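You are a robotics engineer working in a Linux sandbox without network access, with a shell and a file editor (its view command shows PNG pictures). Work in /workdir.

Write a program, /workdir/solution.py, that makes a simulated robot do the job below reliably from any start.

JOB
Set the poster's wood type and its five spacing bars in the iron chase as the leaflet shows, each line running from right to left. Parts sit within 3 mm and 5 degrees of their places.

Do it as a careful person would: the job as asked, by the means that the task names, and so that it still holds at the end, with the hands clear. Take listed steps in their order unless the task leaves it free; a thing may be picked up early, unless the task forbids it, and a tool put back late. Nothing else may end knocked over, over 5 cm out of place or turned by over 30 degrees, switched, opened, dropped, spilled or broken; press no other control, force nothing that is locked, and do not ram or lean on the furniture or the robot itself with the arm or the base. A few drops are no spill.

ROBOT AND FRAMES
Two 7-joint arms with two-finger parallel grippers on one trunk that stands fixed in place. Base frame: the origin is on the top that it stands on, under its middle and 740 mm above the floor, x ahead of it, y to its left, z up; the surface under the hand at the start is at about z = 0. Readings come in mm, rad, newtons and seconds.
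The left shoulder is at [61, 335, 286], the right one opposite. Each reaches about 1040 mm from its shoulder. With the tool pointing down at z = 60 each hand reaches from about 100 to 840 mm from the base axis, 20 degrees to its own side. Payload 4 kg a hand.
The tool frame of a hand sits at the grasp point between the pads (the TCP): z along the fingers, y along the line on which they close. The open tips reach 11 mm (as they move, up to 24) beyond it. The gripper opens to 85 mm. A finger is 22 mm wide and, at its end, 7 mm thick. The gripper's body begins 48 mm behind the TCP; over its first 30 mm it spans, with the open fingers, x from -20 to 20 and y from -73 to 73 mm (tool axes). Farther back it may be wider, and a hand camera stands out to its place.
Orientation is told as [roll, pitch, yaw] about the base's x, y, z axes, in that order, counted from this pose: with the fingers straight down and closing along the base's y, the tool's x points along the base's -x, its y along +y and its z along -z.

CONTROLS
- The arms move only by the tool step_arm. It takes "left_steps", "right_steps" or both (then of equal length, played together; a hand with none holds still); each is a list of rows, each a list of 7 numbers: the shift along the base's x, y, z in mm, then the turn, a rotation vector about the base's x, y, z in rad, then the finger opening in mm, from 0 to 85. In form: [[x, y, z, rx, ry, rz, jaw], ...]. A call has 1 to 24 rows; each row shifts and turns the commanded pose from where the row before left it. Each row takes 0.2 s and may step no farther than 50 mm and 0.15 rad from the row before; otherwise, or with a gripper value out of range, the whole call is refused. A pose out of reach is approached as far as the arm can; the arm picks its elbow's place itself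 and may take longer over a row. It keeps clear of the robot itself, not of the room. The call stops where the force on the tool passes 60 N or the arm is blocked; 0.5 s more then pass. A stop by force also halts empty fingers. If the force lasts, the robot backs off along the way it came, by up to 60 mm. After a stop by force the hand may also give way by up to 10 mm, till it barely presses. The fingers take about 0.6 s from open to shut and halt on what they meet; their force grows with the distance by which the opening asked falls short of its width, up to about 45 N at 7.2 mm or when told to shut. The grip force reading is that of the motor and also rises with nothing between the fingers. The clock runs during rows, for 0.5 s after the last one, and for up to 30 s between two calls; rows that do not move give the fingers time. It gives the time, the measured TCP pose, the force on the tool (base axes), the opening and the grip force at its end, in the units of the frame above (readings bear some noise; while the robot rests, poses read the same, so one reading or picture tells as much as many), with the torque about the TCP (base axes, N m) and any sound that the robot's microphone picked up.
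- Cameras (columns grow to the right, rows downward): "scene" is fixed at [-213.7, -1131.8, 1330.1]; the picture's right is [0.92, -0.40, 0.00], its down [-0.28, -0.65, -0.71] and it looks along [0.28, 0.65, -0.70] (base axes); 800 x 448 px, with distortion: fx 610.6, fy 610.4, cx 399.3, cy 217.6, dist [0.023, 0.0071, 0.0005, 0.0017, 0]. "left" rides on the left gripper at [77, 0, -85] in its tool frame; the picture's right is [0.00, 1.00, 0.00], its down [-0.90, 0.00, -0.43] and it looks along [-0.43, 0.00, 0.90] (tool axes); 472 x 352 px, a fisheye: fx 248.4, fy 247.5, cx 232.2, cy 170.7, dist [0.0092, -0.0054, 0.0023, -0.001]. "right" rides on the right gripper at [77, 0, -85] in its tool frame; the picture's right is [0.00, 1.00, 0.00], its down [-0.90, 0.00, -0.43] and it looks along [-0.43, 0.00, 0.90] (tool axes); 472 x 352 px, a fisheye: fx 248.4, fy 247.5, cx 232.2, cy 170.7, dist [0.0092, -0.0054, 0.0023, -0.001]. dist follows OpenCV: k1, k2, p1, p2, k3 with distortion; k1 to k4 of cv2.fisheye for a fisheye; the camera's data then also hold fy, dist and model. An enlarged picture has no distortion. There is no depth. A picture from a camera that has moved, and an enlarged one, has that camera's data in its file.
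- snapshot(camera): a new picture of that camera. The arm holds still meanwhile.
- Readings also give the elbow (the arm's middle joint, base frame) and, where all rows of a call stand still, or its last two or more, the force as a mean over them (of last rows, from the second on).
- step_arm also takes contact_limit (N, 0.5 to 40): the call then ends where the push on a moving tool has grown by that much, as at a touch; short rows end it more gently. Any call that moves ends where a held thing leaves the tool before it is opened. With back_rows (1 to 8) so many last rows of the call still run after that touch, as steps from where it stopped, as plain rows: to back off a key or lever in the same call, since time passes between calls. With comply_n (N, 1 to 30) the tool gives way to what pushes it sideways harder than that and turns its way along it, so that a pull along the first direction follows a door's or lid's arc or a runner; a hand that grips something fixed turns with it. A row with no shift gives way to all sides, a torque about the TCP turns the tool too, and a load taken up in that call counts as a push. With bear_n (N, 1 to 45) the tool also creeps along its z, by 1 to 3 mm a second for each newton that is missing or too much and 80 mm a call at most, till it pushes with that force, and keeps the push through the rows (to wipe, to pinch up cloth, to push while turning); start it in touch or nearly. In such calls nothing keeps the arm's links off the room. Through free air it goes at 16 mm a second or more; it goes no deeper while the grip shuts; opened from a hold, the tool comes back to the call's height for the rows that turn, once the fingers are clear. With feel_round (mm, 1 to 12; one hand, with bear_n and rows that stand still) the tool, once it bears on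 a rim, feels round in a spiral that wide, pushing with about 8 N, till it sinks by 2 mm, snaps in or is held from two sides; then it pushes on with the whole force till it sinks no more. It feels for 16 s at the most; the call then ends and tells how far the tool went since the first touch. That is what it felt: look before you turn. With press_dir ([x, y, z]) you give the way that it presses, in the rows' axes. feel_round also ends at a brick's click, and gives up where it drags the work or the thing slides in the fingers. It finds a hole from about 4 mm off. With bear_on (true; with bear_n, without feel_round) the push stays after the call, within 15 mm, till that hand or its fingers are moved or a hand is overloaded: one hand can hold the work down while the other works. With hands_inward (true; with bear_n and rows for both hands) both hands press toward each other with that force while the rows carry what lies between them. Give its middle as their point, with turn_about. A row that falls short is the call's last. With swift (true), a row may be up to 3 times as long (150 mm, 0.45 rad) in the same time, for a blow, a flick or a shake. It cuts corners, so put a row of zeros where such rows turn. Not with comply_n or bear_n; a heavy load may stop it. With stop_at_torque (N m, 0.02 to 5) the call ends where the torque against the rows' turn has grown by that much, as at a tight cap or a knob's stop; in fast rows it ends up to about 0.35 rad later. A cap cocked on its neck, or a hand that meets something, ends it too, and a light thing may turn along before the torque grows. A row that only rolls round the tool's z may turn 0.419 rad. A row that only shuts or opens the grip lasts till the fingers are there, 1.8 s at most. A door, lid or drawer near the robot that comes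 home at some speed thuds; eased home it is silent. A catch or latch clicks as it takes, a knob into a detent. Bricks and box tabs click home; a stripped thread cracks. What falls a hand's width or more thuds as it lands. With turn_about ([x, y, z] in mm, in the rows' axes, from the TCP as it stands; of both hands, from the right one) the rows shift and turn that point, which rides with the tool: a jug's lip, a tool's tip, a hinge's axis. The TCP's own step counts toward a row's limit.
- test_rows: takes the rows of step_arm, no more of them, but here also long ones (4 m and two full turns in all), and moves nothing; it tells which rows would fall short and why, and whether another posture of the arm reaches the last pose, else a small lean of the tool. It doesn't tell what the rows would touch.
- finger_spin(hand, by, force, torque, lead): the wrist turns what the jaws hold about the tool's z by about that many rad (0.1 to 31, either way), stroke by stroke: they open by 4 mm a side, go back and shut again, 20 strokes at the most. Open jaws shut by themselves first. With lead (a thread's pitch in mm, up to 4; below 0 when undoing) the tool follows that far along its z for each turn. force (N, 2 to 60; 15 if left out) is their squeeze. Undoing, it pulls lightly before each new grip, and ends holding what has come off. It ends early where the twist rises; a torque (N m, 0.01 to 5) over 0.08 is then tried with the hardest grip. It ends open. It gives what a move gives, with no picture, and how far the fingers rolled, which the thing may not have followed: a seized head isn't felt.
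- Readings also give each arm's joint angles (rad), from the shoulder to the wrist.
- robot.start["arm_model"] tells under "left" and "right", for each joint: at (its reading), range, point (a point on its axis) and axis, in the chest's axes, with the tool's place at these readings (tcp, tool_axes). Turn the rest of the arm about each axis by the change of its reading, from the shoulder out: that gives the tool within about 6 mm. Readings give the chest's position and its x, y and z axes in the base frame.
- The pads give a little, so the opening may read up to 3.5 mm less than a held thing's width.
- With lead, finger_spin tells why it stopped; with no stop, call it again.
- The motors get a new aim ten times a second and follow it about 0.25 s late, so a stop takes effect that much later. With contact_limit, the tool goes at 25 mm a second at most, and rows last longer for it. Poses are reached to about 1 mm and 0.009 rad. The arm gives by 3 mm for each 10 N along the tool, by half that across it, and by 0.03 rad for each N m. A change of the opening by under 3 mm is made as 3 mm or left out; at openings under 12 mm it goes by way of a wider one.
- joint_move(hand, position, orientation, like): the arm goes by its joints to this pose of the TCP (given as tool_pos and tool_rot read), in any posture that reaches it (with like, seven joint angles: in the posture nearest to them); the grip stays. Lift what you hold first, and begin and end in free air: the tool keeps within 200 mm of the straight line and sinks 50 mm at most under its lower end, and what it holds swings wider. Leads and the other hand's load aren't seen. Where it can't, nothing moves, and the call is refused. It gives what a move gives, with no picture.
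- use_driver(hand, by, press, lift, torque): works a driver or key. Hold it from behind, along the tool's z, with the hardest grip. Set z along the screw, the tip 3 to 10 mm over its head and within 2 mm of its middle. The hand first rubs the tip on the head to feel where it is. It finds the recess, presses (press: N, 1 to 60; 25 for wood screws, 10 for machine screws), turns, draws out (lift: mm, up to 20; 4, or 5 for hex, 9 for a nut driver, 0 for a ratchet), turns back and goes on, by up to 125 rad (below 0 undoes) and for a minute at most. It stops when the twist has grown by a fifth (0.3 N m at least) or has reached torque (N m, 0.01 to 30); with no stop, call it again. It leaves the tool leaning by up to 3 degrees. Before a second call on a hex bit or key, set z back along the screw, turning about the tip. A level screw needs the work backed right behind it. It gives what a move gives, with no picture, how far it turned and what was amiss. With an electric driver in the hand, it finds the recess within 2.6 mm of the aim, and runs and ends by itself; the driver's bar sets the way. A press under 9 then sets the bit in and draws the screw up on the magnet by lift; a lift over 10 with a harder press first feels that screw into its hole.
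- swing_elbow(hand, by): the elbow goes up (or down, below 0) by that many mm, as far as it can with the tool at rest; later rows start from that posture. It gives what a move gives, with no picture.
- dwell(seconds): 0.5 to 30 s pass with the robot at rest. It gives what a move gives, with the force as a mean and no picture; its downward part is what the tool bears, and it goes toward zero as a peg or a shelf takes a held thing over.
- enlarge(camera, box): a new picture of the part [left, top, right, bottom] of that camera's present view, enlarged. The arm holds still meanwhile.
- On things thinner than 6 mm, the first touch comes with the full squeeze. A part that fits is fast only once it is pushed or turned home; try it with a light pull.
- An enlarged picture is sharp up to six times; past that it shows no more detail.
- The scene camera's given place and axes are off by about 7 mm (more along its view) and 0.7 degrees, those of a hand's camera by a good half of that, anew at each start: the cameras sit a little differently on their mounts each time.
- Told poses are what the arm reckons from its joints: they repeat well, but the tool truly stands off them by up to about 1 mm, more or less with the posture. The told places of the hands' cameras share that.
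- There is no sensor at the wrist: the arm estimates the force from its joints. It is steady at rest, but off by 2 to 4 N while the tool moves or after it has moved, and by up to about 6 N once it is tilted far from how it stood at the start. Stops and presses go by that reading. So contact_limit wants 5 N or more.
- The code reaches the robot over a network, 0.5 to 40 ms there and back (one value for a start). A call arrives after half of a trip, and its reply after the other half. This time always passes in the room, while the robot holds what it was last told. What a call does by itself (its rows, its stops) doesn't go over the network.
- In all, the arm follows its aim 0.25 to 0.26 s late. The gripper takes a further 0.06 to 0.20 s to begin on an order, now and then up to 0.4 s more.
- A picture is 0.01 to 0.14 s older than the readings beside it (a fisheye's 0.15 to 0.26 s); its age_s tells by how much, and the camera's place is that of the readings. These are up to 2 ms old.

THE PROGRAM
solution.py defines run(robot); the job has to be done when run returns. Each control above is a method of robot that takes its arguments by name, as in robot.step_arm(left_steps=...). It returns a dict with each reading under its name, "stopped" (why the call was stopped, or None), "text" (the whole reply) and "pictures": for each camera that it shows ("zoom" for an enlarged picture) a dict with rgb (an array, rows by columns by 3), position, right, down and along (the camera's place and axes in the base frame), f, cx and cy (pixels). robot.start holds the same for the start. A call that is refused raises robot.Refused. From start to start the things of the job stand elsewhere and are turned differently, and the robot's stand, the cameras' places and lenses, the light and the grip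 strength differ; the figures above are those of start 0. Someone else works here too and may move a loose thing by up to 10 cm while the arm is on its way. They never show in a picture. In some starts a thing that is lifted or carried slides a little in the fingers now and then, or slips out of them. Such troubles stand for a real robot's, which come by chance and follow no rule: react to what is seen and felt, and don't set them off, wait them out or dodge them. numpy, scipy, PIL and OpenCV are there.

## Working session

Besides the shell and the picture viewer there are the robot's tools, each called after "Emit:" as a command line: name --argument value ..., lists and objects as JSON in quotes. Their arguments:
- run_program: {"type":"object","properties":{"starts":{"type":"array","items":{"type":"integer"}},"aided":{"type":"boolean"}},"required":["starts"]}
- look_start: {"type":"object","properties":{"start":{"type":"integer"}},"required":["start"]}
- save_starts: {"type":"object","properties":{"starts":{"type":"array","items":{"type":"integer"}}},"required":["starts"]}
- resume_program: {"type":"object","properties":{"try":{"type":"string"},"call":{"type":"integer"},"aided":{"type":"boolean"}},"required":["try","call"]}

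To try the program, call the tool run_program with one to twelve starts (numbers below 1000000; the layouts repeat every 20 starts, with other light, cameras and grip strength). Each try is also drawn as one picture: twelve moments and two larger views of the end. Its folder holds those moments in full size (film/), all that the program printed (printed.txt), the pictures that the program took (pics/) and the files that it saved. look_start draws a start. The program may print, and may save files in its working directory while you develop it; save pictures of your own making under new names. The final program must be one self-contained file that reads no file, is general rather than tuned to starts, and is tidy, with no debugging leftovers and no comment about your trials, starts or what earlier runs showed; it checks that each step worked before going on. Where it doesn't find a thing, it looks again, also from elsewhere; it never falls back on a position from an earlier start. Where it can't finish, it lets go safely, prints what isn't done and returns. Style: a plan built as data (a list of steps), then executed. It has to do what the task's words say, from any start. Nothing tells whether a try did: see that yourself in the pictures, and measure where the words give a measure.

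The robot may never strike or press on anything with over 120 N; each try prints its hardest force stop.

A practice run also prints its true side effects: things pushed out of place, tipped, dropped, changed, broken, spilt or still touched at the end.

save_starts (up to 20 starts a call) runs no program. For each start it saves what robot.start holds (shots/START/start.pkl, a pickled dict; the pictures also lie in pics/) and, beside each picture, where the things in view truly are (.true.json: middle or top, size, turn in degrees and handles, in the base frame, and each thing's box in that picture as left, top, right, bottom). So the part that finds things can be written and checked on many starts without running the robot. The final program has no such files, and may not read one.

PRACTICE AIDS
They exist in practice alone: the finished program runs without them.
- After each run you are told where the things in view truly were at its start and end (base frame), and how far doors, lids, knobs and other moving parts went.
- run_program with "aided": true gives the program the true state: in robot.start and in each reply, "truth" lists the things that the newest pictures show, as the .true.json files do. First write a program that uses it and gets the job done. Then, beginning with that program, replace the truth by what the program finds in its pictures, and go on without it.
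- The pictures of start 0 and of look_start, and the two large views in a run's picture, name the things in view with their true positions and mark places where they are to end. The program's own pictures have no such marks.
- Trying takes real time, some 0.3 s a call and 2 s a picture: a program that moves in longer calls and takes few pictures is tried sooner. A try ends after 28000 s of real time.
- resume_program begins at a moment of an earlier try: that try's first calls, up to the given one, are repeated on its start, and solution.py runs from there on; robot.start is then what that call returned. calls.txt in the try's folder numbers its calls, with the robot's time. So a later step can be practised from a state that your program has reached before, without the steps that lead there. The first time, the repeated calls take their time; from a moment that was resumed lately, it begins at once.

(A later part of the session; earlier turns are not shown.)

View /tmp/m_scene0.png

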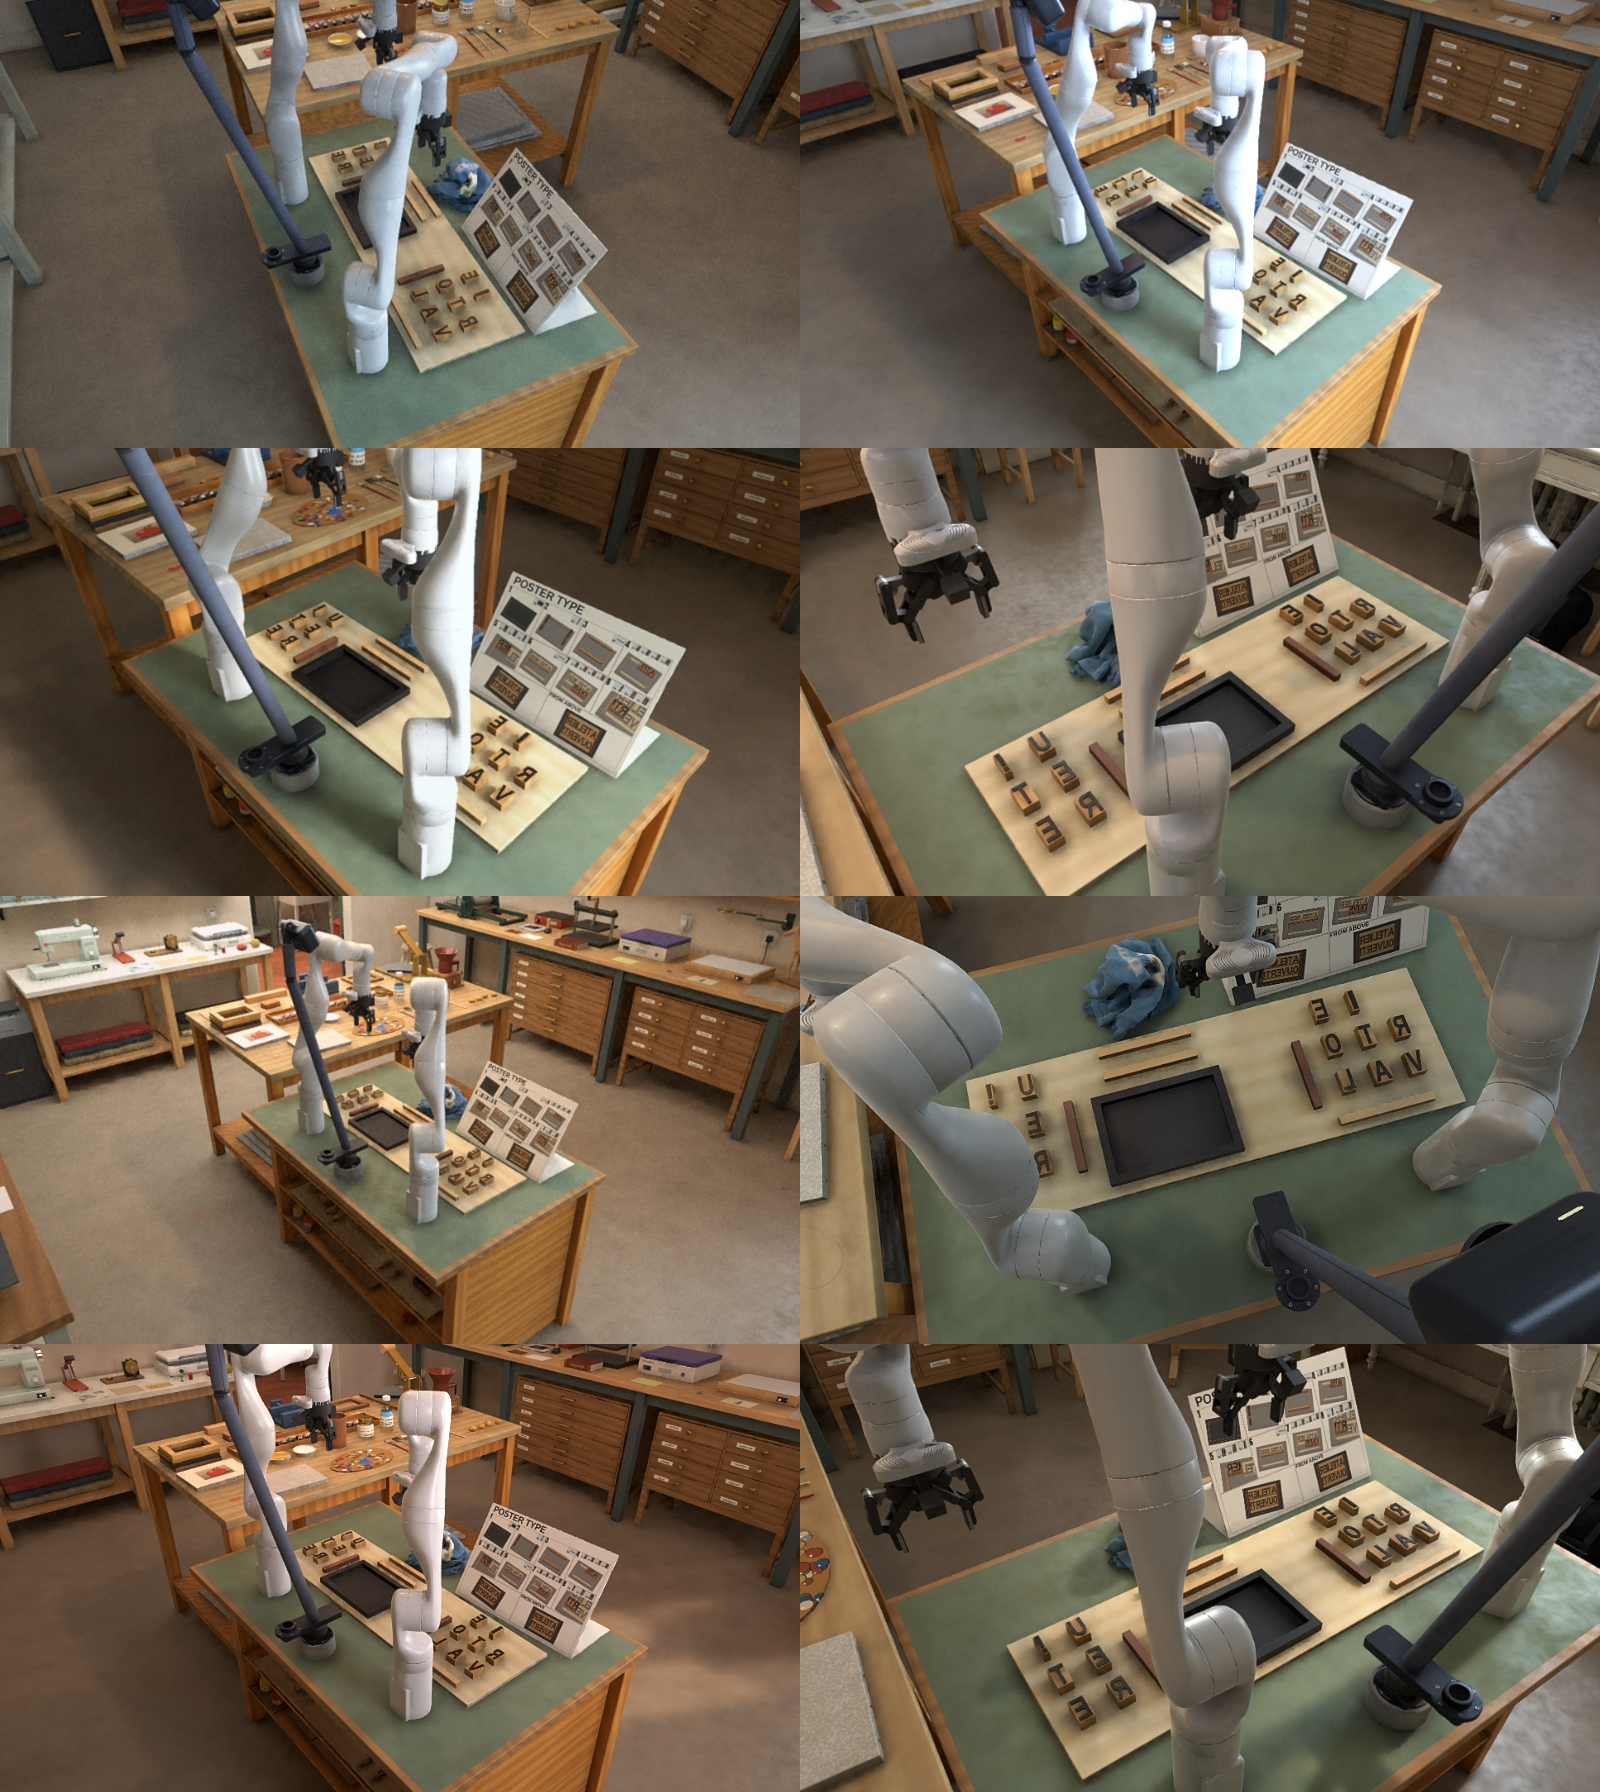

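View /tmp/m_right0.png

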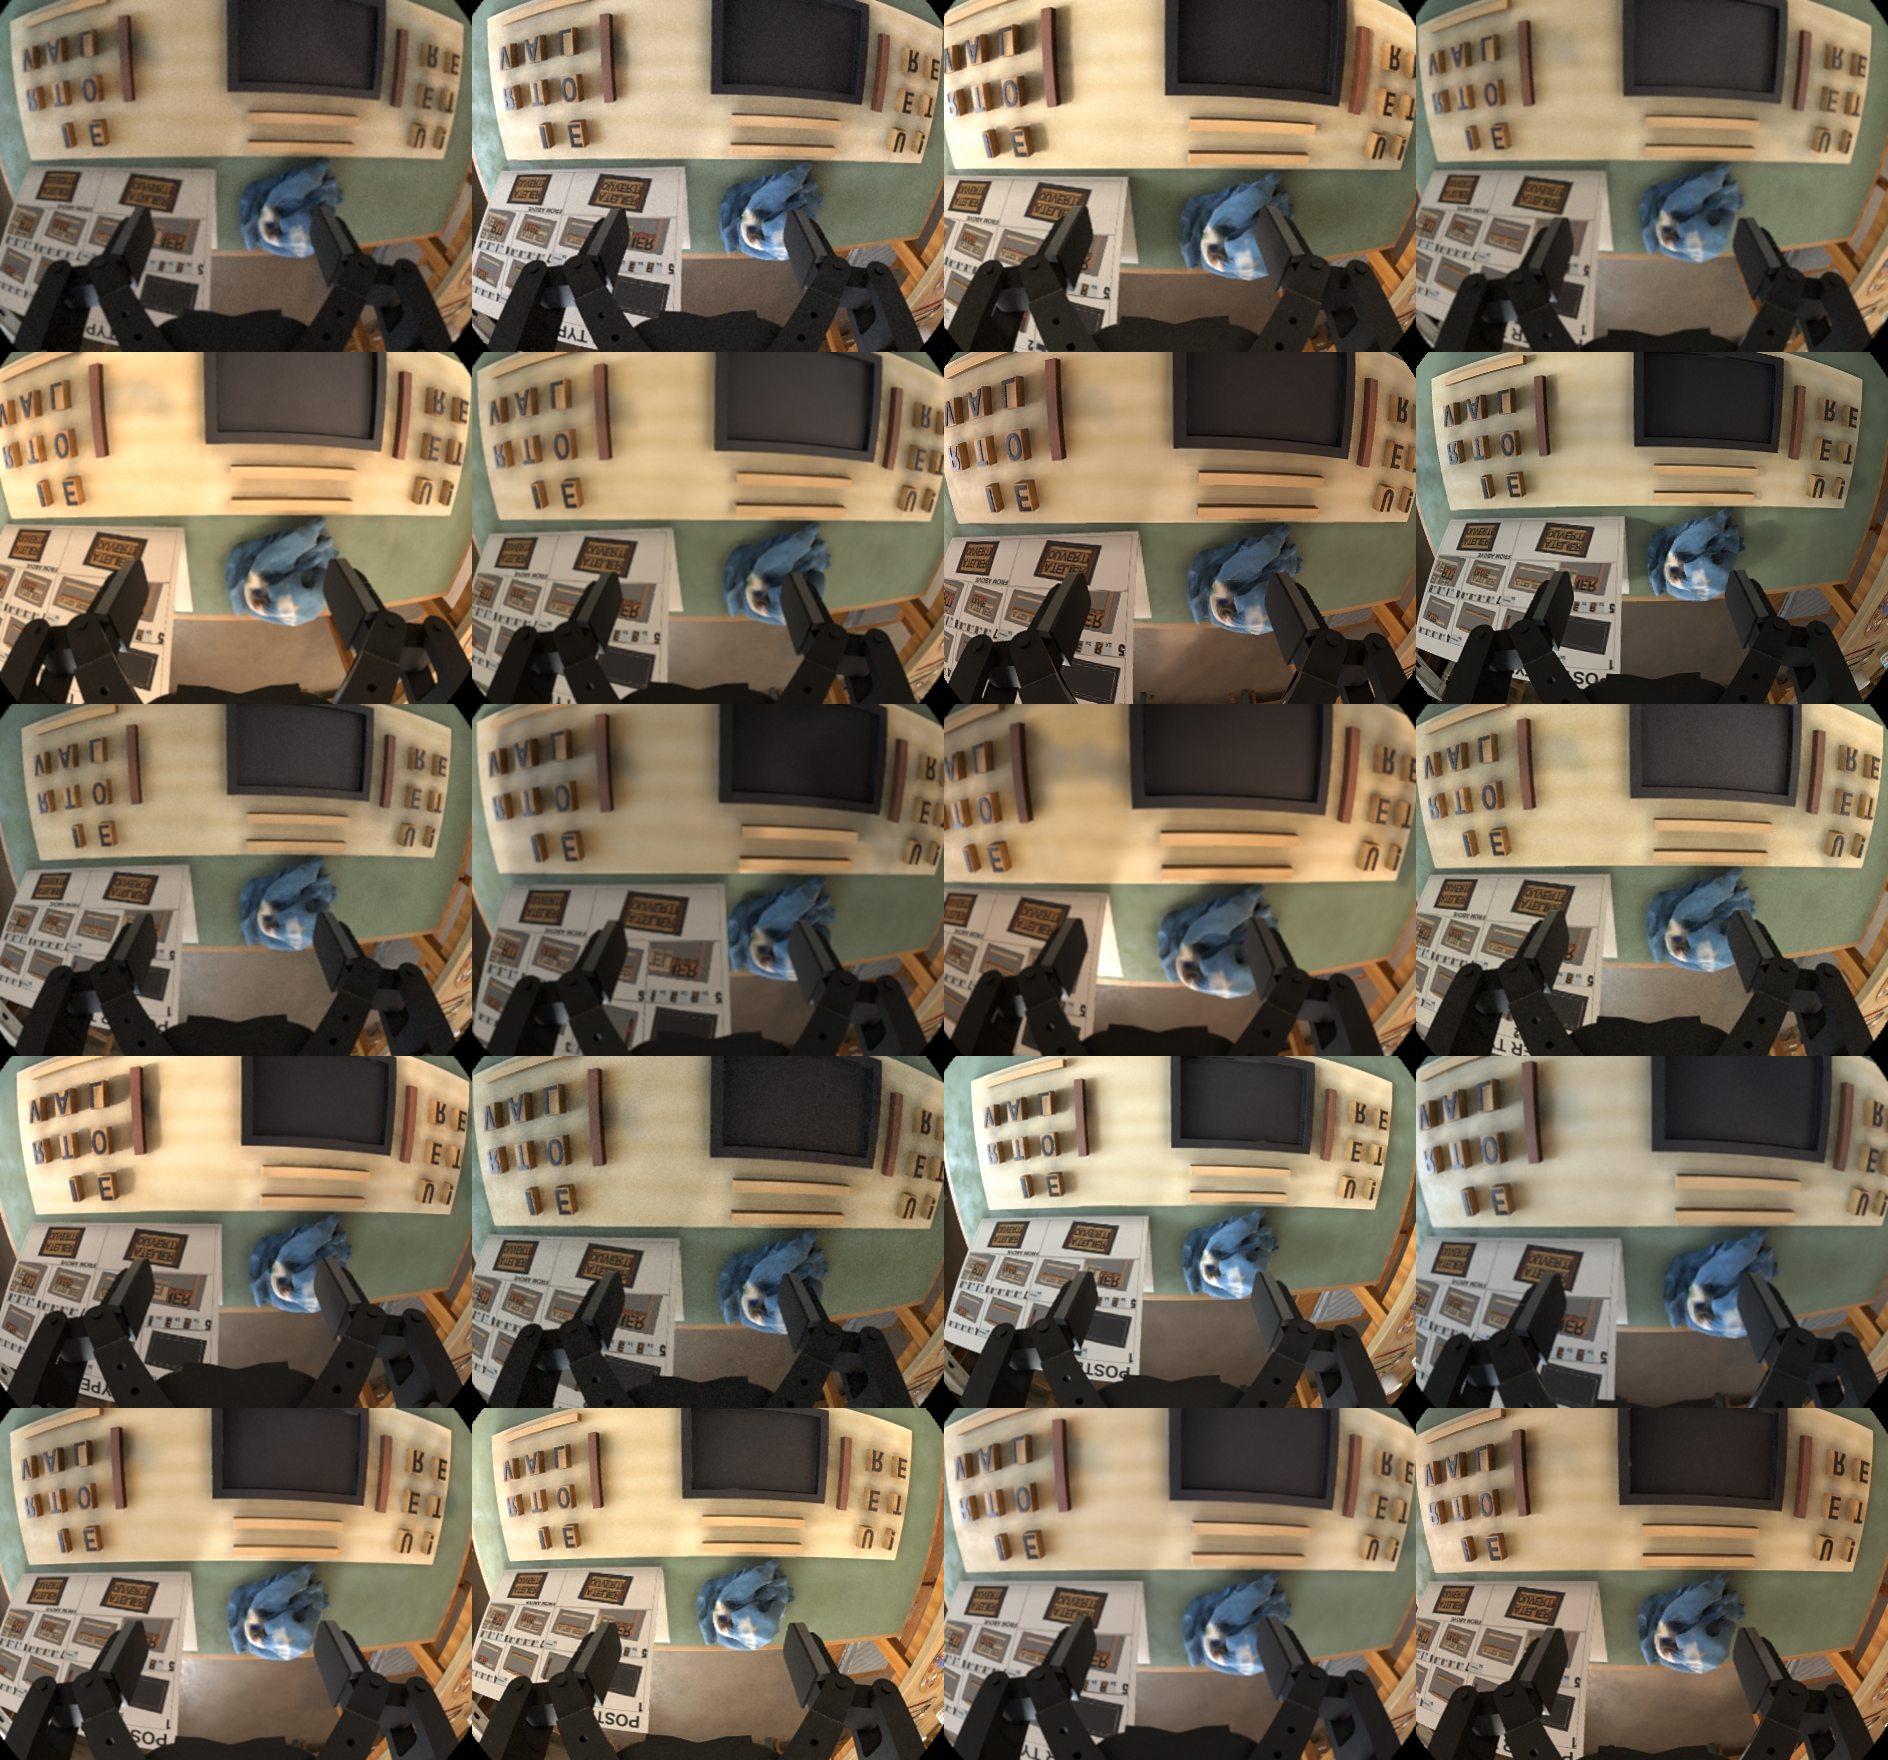

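```bash
cd /workdir; cat > solution.py <<'EOF'
import numpy as np
def run(robot):
    s=robot.start
    p=np.array(s['right_tool_pos'])
    t=np.array([330,-230,300.])
    n=12
    d=(t-p)/n
    r=robot.step_arm(right_steps=[[*d,0,-0.45/n,0,85]]*n)
    print(r['text']); print(r.keys(), r['pictures'].keys())
    r=robot.snapshot(camera='right')
    print(r['text'])
    for box in ([100,20,370,220],):
        r=robot.enlarge(camera='right',box=box)
        print(r['text'],{k:(v if k!='rgb' else v.shape) for k,v in r['pictures']['zoom'].items()})
    for box in ([465,120,700,330],[500,130,620,200],[570,160,690,230],[480,175,600,245],[550,205,670,275],[470,215,590,285],[530,245,650,315]):
        r=robot.enlarge(camera='scene',box=box)
        print(r['text'],{k:(v if k!='rgb' else v.shape) for k,v in r['pictures']['zoom'].items()})
EOF
```

```text
(no output)
```

Emit:
run_program --starts '[2]' --aided true

```text
start 2: the program ran to its end; ended at 3 s after 10 calls; force stops 0; side effects: none; picture: runs/003_start2/film.png
truly, at the start (base frame, mm): iron type chase middle [260.0, 128.0, 23.0], turned -90.0 degrees; short spacing bar middle [285.0, 296.0, 20.0], turned -90.0 degrees; short spacing bar middle [285.0, -152.0, 20.0], turned -90.0 degrees; long spacing bar middle [385.0, 128.0, 20.0], turned -90.0 degrees; long spacing bar middle [433.0, 128.0, 20.0], turned -90.0 degrees; long spacing bar middle [180.0, -272.0, 20.0], turned -90.0 degrees; letter a block middle [250.0, -285.0, 24.0], turned -90.0 degrees; letter t block middle [327.0, 431.0, 24.0], turned -90.0 degrees; letter e block middle [327.0, 363.0, 24.0], turned -90.0 degrees; letter l block middle [250.0, -217.0, 24.0], turned -90.0 degrees; letter i block middle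 [404.0, -285.0, 24.0], turned -90.0 degrees; letter e block middle [250.0, 431.0, 24.0], turned -90.0 degrees; letter r block middle [250.0, 363.0, 24.0], turned -90.0 degrees; letter o block middle [327.0, -217.0, 24.0], turned -90.0 degrees; letter u block middle [404.0, 363.0, 24.0], turned -90.0 degrees; letter v block middle [250.0, -353.0, 24.0], turned -90.0 degrees
truly, at the end (base frame, mm): iron type chase middle [260.0, 128.0, 23.0], turned -90.0 degrees; short spacing bar middle [285.0, 296.0, 20.0], turned -90.0 degrees; short spacing bar middle [285.0, -152.0, 20.0], turned -90.0 degrees; long spacing bar middle [385.0, 128.0, 20.0], turned -90.0 degrees; long spacing bar middle [433.0, 128.0, 20.0], turned -90.0 degrees; long spacing bar middle [180.0, -272.0, 20.0], turned -90.0 degrees; letter a block middle [250.0, -285.0, 24.0], turned -90.0 degrees; letter t block middle [327.0, 431.0, 24.0], turned -90.0 degrees; letter e block middle [327.0, 363.0, 24.0], turned -90.0 degrees; letter l block middle [250.0, -217.0, 24.0], turned -90.0 degrees; letter i block middle [404.0, -285.0, 24.0], turned -90.0 degrees; letter e block middle [250.0, 431.0, 24.0], turned -90.0 degrees; letter r block middle [250.0, 363.0, 24.0], turned -90.0 degrees; letter o block middle [327.0, -217.0, 24.0], turned -90.0 degrees; letter u block middle [404.0, 363.0, 24.0], turned -90.0 degrees; letter v block middle [250.0, -353.0, 24.0], turned -90.0 degrees
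chest position', 'chest axes', 'truth', 'pictures']) dict_keys([])
taken
1.35 times; it has an f, cx and cy of its own {'position': array([ 224.6, -229.6,  343.7]), 'right': array([2.8e-03, 1.0e+00, 5.0e-04]), 'down': array([ 0.6257, -0.0021,  0.7801]), 'along': array([ 0.7801, -0.0019, -0.6257]), 'f': 335.5, 'cx': 229.6, 'cy': 330.9, 'age_s': 0.17, 'rgb': (472, 472, 3)}
2.14 times; it has an f, cx and cy of its own {'position': array([-438.9, -773.7,  975.1]), 'right': array([ 0.7253, -0.6884,  0.    ]), 'down': array([-0.4231, -0.4457, -0.7889]), 'along': array([ 0.5431,  0.5722, -0.6145]), 'f': 1303.7, 'cx': 11.7, 'cy': 208.2, 'age_s': 0.078, 'rgb': (448, 800, 3)}
6.41 times; it has an f, cx and cy of its own {'position': array([-438.9, -773.7,  975.1]), 'right': array([ 0.7253, -0.6884,  0.    ]), 'down': array([-0.4231, -0.4457, -0.7889]), 'along': array([ 0.5431,  0.5722, -0.6145]), 'f': 3912.5, 'cx': -625.7, 'cy': 560.5, 'age_s': 0.108, 'rgb': (448, 800, 3)}
6.42 times; it has an f, cx and cy of its own {'position': array([-438.9, -773.7,  975.1]), 'right': array([ 0.7253, -0.6884,  0.    ]), 'down': array([-0.4231, -0.4457, -0.7889]), 'along': array([ 0.5431,  0.5722, -0.6145]), 'f': 3917.1, 'cx': -1070.9, 'cy': 368.5, 'age_s': 0.092, 'rgb': (448, 800, 3)}
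6.40 times; it has an f, cx and cy of its own {'position': array([-438.9, -773.7,  975.1]), 'right': array([ 0.7253, -0.6884,  0.    ]), 'down': array([-0.4231, -0.4457, -0.7889]), 'along': array([ 0.5431,  0.5722, -0.6145]), 'f': 3907.8, 'cx': -497.5, 'cy': 272.5, 'age_s': 0.055, 'rgb': (448, 800, 3)}
6.41 times; it has an f, cx and cy of its own {'position': array([-438.9, -773.7,  975.1]), 'right': array([ 0.7253, -0.6884,  0.    ]), 'down': array([-0.4231, -0.4457, -0.7889]), 'along': array([ 0.5431,  0.5722, -0.6145]), 'f': 3912.5, 'cx': -942.7, 'cy': 80.9, 'age_s': 0.095, 'rgb': (448, 800, 3)}
6.40 times; it has an f, cx and cy of its own {'position': array([-438.9, -773.7,  975.1]), 'right': array([ 0.7253, -0.6884,  0.    ]), 'down': array([-0.4231, -0.4457, -0.7889]), 'along': array([ 0.5431,  0.5722, -0.6145]), 'f': 3907.8, 'cx': -433.8, 'cy': 16.8, 'age_s': 0.059, 'rgb': (448, 800, 3)}
6.41 times; it has an f, cx and cy of its own {'position': array([-438.9, -773.7,  975.1]), 'right': array([ 0.7253, -0.6884,  0.    ]), 'down': array([-0.4231, -0.4457, -0.7889]), 'along': array([ 0.5431,  0.5722, -0.6145]), 'f': 3912.5, 'cx': -815.5, 'cy': -174.7, 'age_s': 0.089, 'rgb': (448, 800, 3)}
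```

```bash
cd /workdir; ls -R runs/003_start2 | head -50; cat runs/003_start2/calls.txt; head -c 1500 runs/003_start2/printed.txt
```

```text
runs/003_start2:
calls.txt
film
film.png
pics
printed.txt
solution.py

runs/003_start2/film:
00_0s.png
01_0s.png
02_0s.png
03_0s.png
04_0s.png
05_0s.png
06_3s.png
07_3s.png
08_3s.png
09_3s.png
10_3s.png
11_3s.png

runs/003_start2/pics:
000_left.json
000_left.png
000_right.json
000_right.png
000_scene.json
000_scene.png
002_right.json
002_right.png
003_zoom.json
003_zoom.png
004_zoom.json
004_zoom.png
005_zoom.json
005_zoom.png
006_zoom.json
006_zoom.png
007_zoom.json
007_zoom.png
008_zoom.json
008_zoom.png
009_zoom.json
009_zoom.png
010_zoom.json
010_zoom.png
1 3.0 s step_arm
2 3.1 s snapshot
3 3.1 s enlarge
4 3.1 s enlarge
5 3.2 s enlarge
6 3.2 s enlarge
7 3.2 s enlarge
8 3.3 s enlarge
9 3.3 s enlarge
10 3.3 s enlarge
clock: 3.0
left_tool_pos: [512.4, 502.6, 303.9]
left_tool_rot: [0.0, 0.0, -0.002]
left_ft_force: [-0.1, 0.2, 0.3]
left_ft_torque: [0.02, 0.05, -0.05]
left_opening: 85.2
left_grip_force: 0.0
left_joint angles: [0.127, 0.503, 0.829, 1.339, -0.367, 1.456, -2.459]
left_elbow: [266.0, 311.0, 652.0]
right_tool_pos: [330.3, -229.5, 299.9]
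right_tool_rot: [-0.002, -0.45, -0.004]
right_ft_force: [-0.3, 1.5, 0.1]
right_ft_torque: [-0.22, 0.14, -0.11]
right_opening: 85.2
right_grip_force: 0.1
right_joint angles: [0.703, -0.305, 0.047, 2.229, 0.372, 0.887, 2.295]
right_elbow: [-33.0, -416.0, 686.9]
right joints allow a turn about the tool's z of: [6.283, -1.92]
chest position: [-0.1, -0.0, 285.8]
chest axes: [[1.0, -0.0001, 0.0], [0.0001, 1.0, 0.0], [0.0, 0.0, 1.0]]
dict_keys(['stopped', 'text', 'clock', 'left_tool_pos', 'left_tool_rot', 'left_ft_force', 'left_ft_torque', 'left_opening', 'left_grip_force', 'left_joint angles', 'left_elbow', 'right_tool_pos', 'right_tool_rot', 'right_ft_force', 'right_ft_torque', 'right_opening', 'right_grip_force', 'right_joint angles', 'right_elbow', "right joints allow a turn about the tool's z of", 'chest position', 'chest axes', 'truth', 'pictures']) dict_keys([])
taken
1.35 times; it has an f, cx and cy of its own {'position': array([ 224.6, -229.6,  343.7]), 'right': array([2.8e-03, 1.0e+00, 5.0e-04]), 'down': array([ 0.6257, -0.0021,  0.7801]), 'along': array([ 0.7801, -0.0019, -0.6257]), 'f': 335.5, 'cx': 229.6, 'cy': 330.9, 'age_s': 0.17, 'rgb':
```

View /workdir/runs/003_start2/pics/002_right.png

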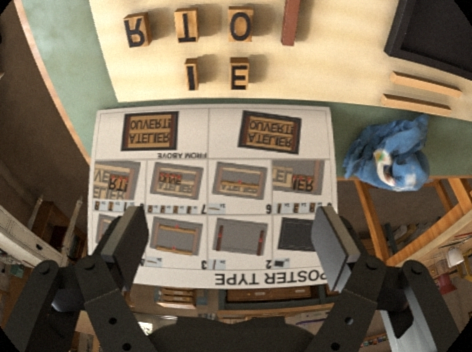

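```bash
cd /workdir; python3 -c "
from PIL import Image
im=Image.new('RGB',(1600,448*3))
for i in range(6):
    im.paste(Image.open(f'runs/003_start2/pics/{i+5:03d}_zoom.png'),((i%2)*800,(i//2)*448))
im.save('/tmp/a.png')"
```

```text
(no output)
```

View /tmp/a.png

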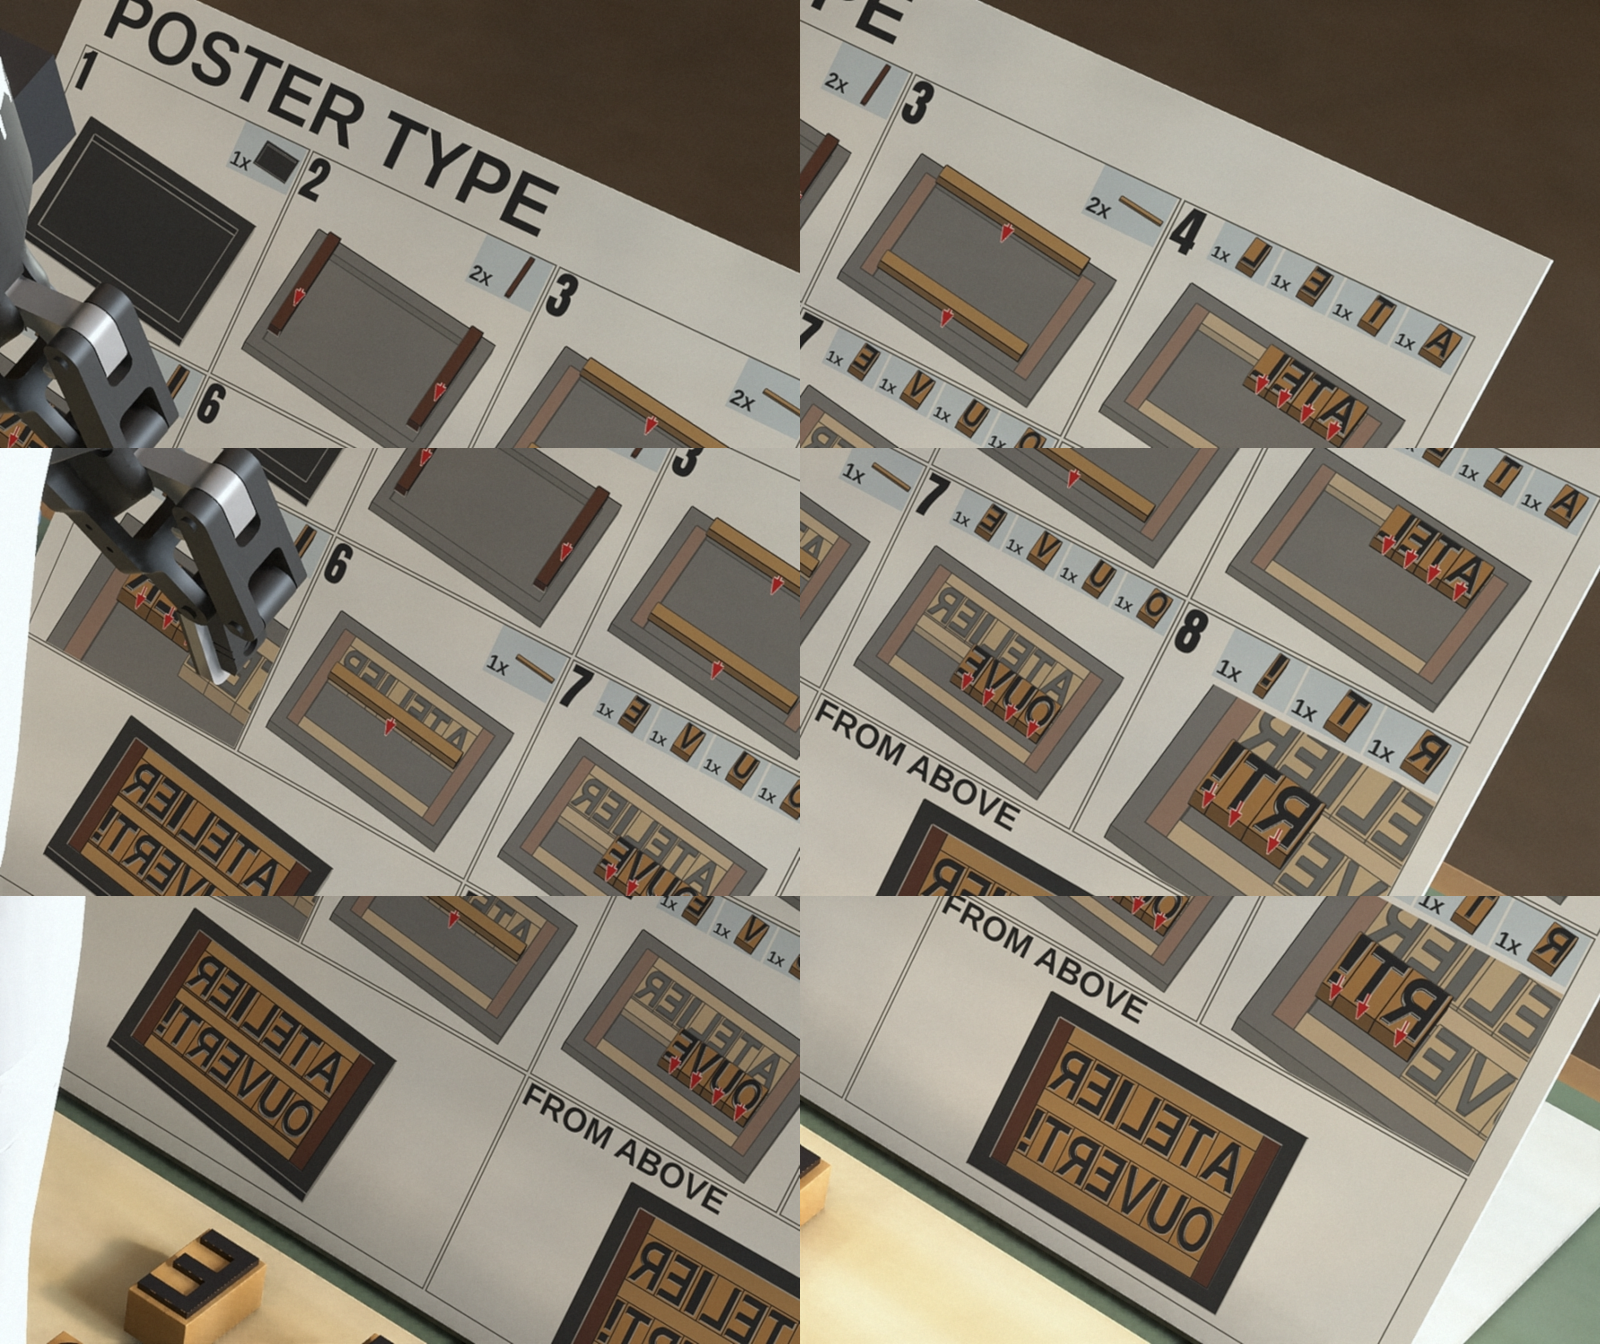

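```bash
cd /workdir
cat > solution.py <<'EOF'
import numpy as np, pickle
from scipy.spatial.transform import Rotation as Rot
def run(robot):
    st={'r':robot.start}
    log=[]
    def move(h,pos,rpy,jaw=85):
        r=st['r']
        p=np.array(r[h+'_tool_pos']); R0=Rot.from_euler('xyz',r[h+'_tool_rot'])
        R1=Rot.from_euler('xyz',rpy)
        d=np.array(pos)-p; w=(R1*R0.inv()).as_rotvec()
        n=int(max(2,np.ceil(np.linalg.norm(d)/40),np.ceil(np.linalg.norm(w)/0.14)))
        rows=[[*(d/n),*(w/n),jaw]]*n
        rows+= [[0,0,0,0,0,0,jaw]]*2
        while rows:
            r=robot.step_arm(**{h+'_steps':rows[:24]}); rows=rows[24:]
        st['r']=r
        print(h,pos,rpy,r[h+'_tool_pos'],r[h+'_tool_rot'],r['stopped'],r[h+'_joint angles'])
    def pic(h,box=None):
        r=robot.snapshot(camera=h) if box is None else robot.enlarge(camera=h,box=box)
        k=h if box is None else 'zoom'
        log.append(dict(h=h,box=box,pic=r['pictures'][k],pos=st['r'][h+'_tool_pos'],rot=st['r'][h+'_tool_rot'],truth=r.get('truth')))
        print(r['text'], list(r.keys()))
    # camera straight down: pitch 0.443
    def camdown(h,x,y,z):
        R=Rot.from_euler('xyz',[0,0.443,0])
        move(h,np.array([x,y,z])-R.apply([-77,0,85]),[0,0.443,0])
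    move('right',[330,-230,250],[0,0,0]); pic('right')
    camdown('right',300,-285,260); pic('right'); pic('right',[116,55,348,287])
    for x in (250,327,404):
        for y in (-353,-285,-217):
            if x==404 and y==-353: continue
            camdown('right',x,y,190); pic('right',[182,121,282,221])
    camdown('right',300,-200,400)
    camdown('left',260,128,330); pic('left'); pic('left',[116,55,348,287])
    for x,y in ((190,18),(190,238),(330,238),(330,18)):
        camdown('left',x,y,190); pic('left',[182,121,282,221])
    for x,y in ((404,431),(404,363),(327,363),(327,431),(250,431),(250,363)):
        camdown('left',x,y,190); pic('left',[182,121,282,221])
    pickle.dump(log,open('log.pkl','wb'))
EOF
```

```text
(no output)
```

Emit:
run_program --starts '[2]' --aided true

```text
start 2: the program ran to its end; ended at 39 s after 45 calls; force stops 0; side effects: none; picture: runs/004_start2/film.png
truly, at the start (base frame, mm): iron type chase middle [260.0, 128.0, 23.0], turned -90.0 degrees; short spacing bar middle [285.0, 296.0, 20.0], turned -90.0 degrees; short spacing bar middle [285.0, -152.0, 20.0], turned -90.0 degrees; long spacing bar middle [385.0, 128.0, 20.0], turned -90.0 degrees; long spacing bar middle [433.0, 128.0, 20.0], turned -90.0 degrees; long spacing bar middle [180.0, -272.0, 20.0], turned -90.0 degrees; letter a block middle [250.0, -285.0, 24.0], turned -90.0 degrees; letter t block middle [327.0, 431.0, 24.0], turned -90.0 degrees; letter e block middle [327.0, 363.0, 24.0], turned -90.0 degrees; letter l block middle [250.0, -217.0, 24.0], turned -90.0 degrees; letter i block middle [404.0, -285.0, 24.0], turned -90.0 degrees; letter e block middle [250.0, 431.0, 24.0], turned -90.0 degrees; letter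 r block middle [250.0, 363.0, 24.0], turned -90.0 degrees; letter o block middle [327.0, -217.0, 24.0], turned -90.0 degrees; letter u block middle [404.0, 363.0, 24.0], turned -90.0 degrees; letter v block middle [250.0, -353.0, 24.0], turned -90.0 degrees
truly, at the end (base frame, mm): iron type chase middle [260.0, 128.0, 23.0], turned -90.0 degrees; short spacing bar middle [285.0, 296.0, 20.0], turned -90.0 degrees; short spacing bar middle [285.0, -152.0, 20.0], turned -90.0 degrees; long spacing bar middle [385.0, 128.0, 20.0], turned -90.0 degrees; long spacing bar middle [433.0, 128.0, 20.0], turned -90.0 degrees; long spacing bar middle [180.0, -272.0, 20.0], turned -90.0 degrees; letter a block middle [250.0, -285.0, 24.0], turned -90.0 degrees; letter t block middle [327.0, 431.0, 24.0], turned -90.0 degrees; letter e block middle [327.0, 363.0, 24.0], turned -90.0 degrees; letter l block middle [250.0, -217.0, 24.0], turned -90.0 degrees; letter i block middle [404.0, -285.0, 24.0], turned -90.0 degrees; letter e block middle [250.0, 431.0, 24.0], turned -90.0 degrees; letter r block middle [250.0, 363.0, 24.0], turned -90.0 degrees; letter o block middle [327.0, -217.0, 24.0], turned -90.0 degrees; letter u block middle [404.0, 363.0, 24.0], turned -90.0 degrees; letter v block middle [250.0, -353.0, 24.0], turned -90.0 degrees
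2.361]
4.58 times; it has an f, cx and cy of its own ['stopped', 'text', '4.58 times; it has an f, cx and cy of its own', 'truth', 'pictures']
left [363.13176977 238.          80.19888055] [0, 0.443, 0] [364.2, 237.9, 80.4] [-0.009, 0.443, -0.005] None [0.909, 1.018, 1.22, 1.873, -0.798, 1.464, -2.471]
4.58 times; it has an f, cx and cy of its own ['stopped', 'text', '4.58 times; it has an f, cx and cy of its own', 'truth', 'pictures']
left [363.13176977  18.          80.19888055] [0, 0.443, 0] [362.6, 18.5, 80.4] [-0.002, 0.442, -0.003] None [1.197, 1.086, 1.138, 1.538, -0.977, 1.648, -3.018]
4.58 times; it has an f, cx and cy of its own ['stopped', 'text', '4.58 times; it has an f, cx and cy of its own', 'truth', 'pictures']
left [437.13176977 431.          80.19888055] [0, 0.443, 0] [437.4, 431.3, 80.2] [0.005, 0.442, 0.0] None [0.421, 1.098, 1.196, 1.6, -0.703, 1.477, -2.225]
4.58 times; it has an f, cx and cy of its own ['stopped', 'text', '4.58 times; it has an f, cx and cy of its own', 'truth', 'pictures']
left [437.13176977 363.          80.19888055] [0, 0.443, 0] [436.9, 362.9, 80.9] [0.0, 0.445, 0.0] None [0.56, 1.089, 1.199, 1.632, -0.738, 1.511, -2.325]
4.58 times; it has an f, cx and cy of its own ['stopped', 'text', '4.58 times; it has an f, cx and cy of its own', 'truth', 'pictures']
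left [360.13176977 363.          80.19888055] [0, 0.443, 0] [359.8, 362.7, 79.8] [0.0, 0.447, -0.002] None [0.646, 1.014, 1.234, 1.911, -0.709, 1.361, -2.215]
4.58 times; it has an f, cx and cy of its own ['stopped', 'text', '4.58 times; it has an f, cx and cy of its own', 'truth', 'pictures']
left [360.13176977 431.          80.19888055] [0, 0.443, 0] [360.7, 431.0, 79.8] [-0.007, 0.44, 0.004] None [0.478, 1.03, 1.239, 1.876, -0.688, 1.333, -2.086]
4.58 times; it has an f, cx and cy of its own ['stopped', 'text', '4.58 times; it has an f, cx and cy of its own', 'truth', 'pictures']
left [283.13176977 431.          80.19888055] [0, 0.443, 0] [283.6, 431.3, 80.8] [0.007, 0.44, 0.002] None [0.525, 0.956, 1.286, 2.129, -0.658, 1.166, -1.963]
4.58 times; it has an f, cx and cy of its own ['stopped', 'text', '4.58 times; it has an f, cx and cy of its own', 'truth', 'pictures']
left [283.13176977 363.          80.19888055] [0, 0.443, 0] [282.8, 363.0, 79.6] [0.0, 0.449, -0.002] None [0.712, 0.948, 1.286, 2.166, -0.691, 1.218, -2.098]
4.58 times; it has an f, cx and cy of its own ['stopped', 'text', '4.58 times; it has an f, cx and cy of its own', 'truth', 'pictures']
```

```bash
cd /workdir; ls runs/004_start2; python3 -c "
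import pickle
from PIL import Image
L=pickle.load(open('runs/004_start2/log.pkl','rb'))
print(len(L))
z=[l for l in L if l['box']==[182,121,282,221]]
im=Image.new('RGB',(472*4,472*3))
sel=[0,1,2,3,4,5,6,7,12,13,8,10]
for i,j in enumerate(sel):
    im.paste(Image.fromarray(z[j]['pic']['rgb']),((i%4)*472,(i//4)*472))
im.save('/tmp/a.png')
im=Image.new('RGB',(472*4,472))
for i,j in enumerate([1,2,11,12]):
    im.paste(Image.fromarray(L[j]['pic']['rgb']),(i*472,0))
im.save('/tmp/b.png')
print(L[3]['truth'])
print(L[9]['truth'])
print({k:v for k,v in L[3]['pic'].items() if k!='rgb'})
"
```

```text
calls.txt
film
film.png
log.pkl
pics
printed.txt
solution.py
23
[{'name': 'iron type chase', 'centre': [260.0, 128.0, 23.0], 'size': [249.0, 171.0, 21.0], 'yaw': -90.0, 'tilt': 0, 'foot_top_z': [12.0, 33.0]}, {'name': 'short spacing bar', 'centre': [285.0, 296.0, 20.0], 'size': [16.0, 139.0, 16.0], 'yaw': -90.0, 'tilt': 0, 'foot_top_z': [12.0, 28.0]}, {'name': 'short spacing bar', 'centre': [285.0, -152.0, 20.0], 'size': [16.0, 139.0, 16.0], 'yaw': -90.0, 'tilt': 0, 'foot_top_z': [12.0, 28.0]}, {'name': 'long spacing bar', 'centre': [385.0, 128.0, 20.0], 'size': [184.0, 16.0, 16.0], 'yaw': -90.0, 'tilt': 0, 'foot_top_z': [12.0, 28.0]}, {'name': 'long spacing bar', 'centre': [433.0, 128.0, 20.0], 'size': [184.0, 16.0, 16.0], 'yaw': -90.0, 'tilt': 0, 'foot_top_z': [12.0, 28.0]}, {'name': 'long spacing bar', 'centre': [180.0, -272.0, 20.0], 'size': [184.0, 16.0, 16.0], 'yaw': -90.0, 'tilt': 0, 'foot_top_z': [12.0, 28.0]}, {'name': 'letter a block', 'centre': [250.0, -285.0, 24.0], 'size': [34.0, 45.0, 24.0], 'yaw': -90.0, 'tilt': 0, 'foot_top_z': [12.0, 36.0]}, {'name': 'letter t block', 'centre': [327.0, 431.0, 24.0], 'size': [27.0, 45.0, 24.0], 'yaw': -90.0, 'tilt': 0, 'foot_top_z':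 [12.0, 36.0]}, {'name': 'letter e block', 'centre': [327.0, 363.0, 24.0], 'size': [26.0, 45.0, 24.0], 'yaw': -90.0, 'tilt': 0, 'foot_top_z': [12.0, 36.0]}, {'name': 'letter l block', 'centre': [250.0, -217.0, 24.0], 'size': [25.0, 45.0, 24.0], 'yaw': -90.0, 'tilt': 0, 'foot_top_z': [12.0, 36.0]}, {'name': 'letter i block', 'centre': [404.0, -285.0, 24.0], 'size': [16.0, 45.0, 24.0], 'yaw': -90.0, 'tilt': 0, 'foot_top_z': [12.0, 36.0]}, {'name': 'letter e block', 'centre': [250.0, 431.0, 24.0], 'size': [26.0, 45.0, 24.0], 'yaw': -90.0, 'tilt': 0, 'foot_top_z': [12.0, 36.0]}, {'name': 'letter r block', 'centre': [250.0, 363.0, 24.0], 'size': [29.0, 45.0, 24.0], 'yaw': -90.0, 'tilt': 0, 'foot_top_z': [12.0, 36.0]}, {'name': 'letter o block', 'centre': [327.0, -217.0, 24.0], 'size': [30.0, 45.0, 24.0], 'yaw': -90.0, 'tilt': 0, 'foot_top_z': [12.0, 36.0]}, {'name': 'letter u block', 'centre': [404.0, 363.0, 24.0], 'size': [28.0, 45.0, 24.0], 'yaw': -90.0, 'tilt': 0, 'foot_top_z': [12.0, 36.0]}, {'name': 'letter v block', 'centre': [250.0, -353.0, 24.0], 'size': [31.0, 45.0, 24.0], 'yaw': -90.0, 'tilt': 0, 'foot_top_z': [12.0, 36.0]}]
[{'name': 'iron type chase', 'centre': [260.0, 128.0, 23.0], 'size': [249.0, 171.0, 21.0], 'yaw': -90.0, 'tilt': 0, 'foot_top_z': [12.0, 33.0]}, {'name': 'short spacing bar', 'centre': [285.0, 296.0, 20.0], 'size': [16.0, 139.0, 16.0], 'yaw': -90.0, 'tilt': 0, 'foot_top_z': [12.0, 28.0]}, {'name': 'short spacing bar', 'centre': [285.0, -152.0, 20.0], 'size': [16.0, 139.0, 16.0], 'yaw': -90.0, 'tilt': 0, 'foot_top_z': [12.0, 28.0]}, {'name': 'long spacing bar', 'centre': [385.0, 128.0, 20.0], 'size': [184.0, 16.0, 16.0], 'yaw': -90.0, 'tilt': 0, 'foot_top_z': [12.0, 28.0]}, {'name': 'long spacing bar', 'centre': [433.0, 128.0, 20.0], 'size': [184.0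, 16.0, 16.0], 'yaw': -90.0, 'tilt': 0, 'foot_top_z': [12.0, 28.0]}, {'name': 'long spacing bar', 'centre': [180.0, -272.0, 20.0], 'size': [184.0, 16.0, 16.0], 'yaw': -90.0, 'tilt': 0, 'foot_top_z': [12.0, 28.0]}, {'name': 'letter a block', 'centre': [250.0, -285.0, 24.0], 'size': [34.0, 45.0, 24.0], 'yaw': -90.0, 'tilt': 0, 'foot_top_z': [12.0, 36.0]}, {'name': 'letter t block', 'centre': [327.0, 431.0, 24.0], 'size': [27.0, 45.0, 24.0], 'yaw': -90.0, 'tilt': 0, 'foot_top_z': [12.0, 36.0]}, {'name': 'letter e block', 'centre': [327.0, 363.0, 24.0], 'size': [26.0, 45.0, 24.0], 'yaw': -90.0, 'tilt': 0, 'foot_top_z': [12.0, 36.0]}, {'name': 'letter l block', 'centre': [250.0, -217.0, 24.0], 'size': [25.0, 45.0, 24.0], 'yaw': -90.0, 'tilt': 0, 'foot_top_z': [12.0, 36.0]}, {'name': 'letter i block', 'centre': [404.0, -285.0, 24.0], 'size': [16.0, 45.0, 24.0], 'yaw': -90.0, 'tilt': 0, 'foot_top_z': [12.0, 36.0]}, {'name': 'letter e block', 'centre': [250.0, 431.0, 24.0], 'size': [26.0, 45.0, 24.0], 'yaw': -90.0, 'tilt': 0, 'foot_top_z': [12.0, 36.0]}, {'name': 'letter r block', 'centre': [250.0, 363.0, 24.0], 'size': [29.0, 45.0, 24.0], 'yaw': -90.0, 'tilt': 0, 'foot_top_z': [12.0, 36.0]}, {'name': 'letter o block', 'centre': [327.0, -217.0, 24.0], 'size': [30.0, 45.0, 24.0], 'yaw': -90.0, 'tilt': 0, 'foot_top_z': [12.0, 36.0]}, {'name': 'letter u block', 'centre': [404.0, 363.0, 24.0], 'size': [28.0, 45.0, 24.0], 'yaw': -90.0, 'tilt': 0, 'foot_top_z': [12.0, 36.0]}, {'name': 'letter v block', 'centre': [250.0, -353.0, 24.0], 'size': [31.0, 45.0, 24.0], 'yaw': -90.0, 'tilt': 0, 'foot_top_z': [12.0, 36.0]}]
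{'position': array([ 250.4, -352.4,  191.5]), 'right': array([-5.0e-04,  1.0e+00, -2.6e-03]), 'down': array([ 1.0e+00,  4.0e-04, -1.6e-03]), 'along': array([-0.0016, -0.0026, -1.    ]), 'f': 1137.8, 'cx': 236.7, 'cy': 234.3, 'age_s': 0.169}
```

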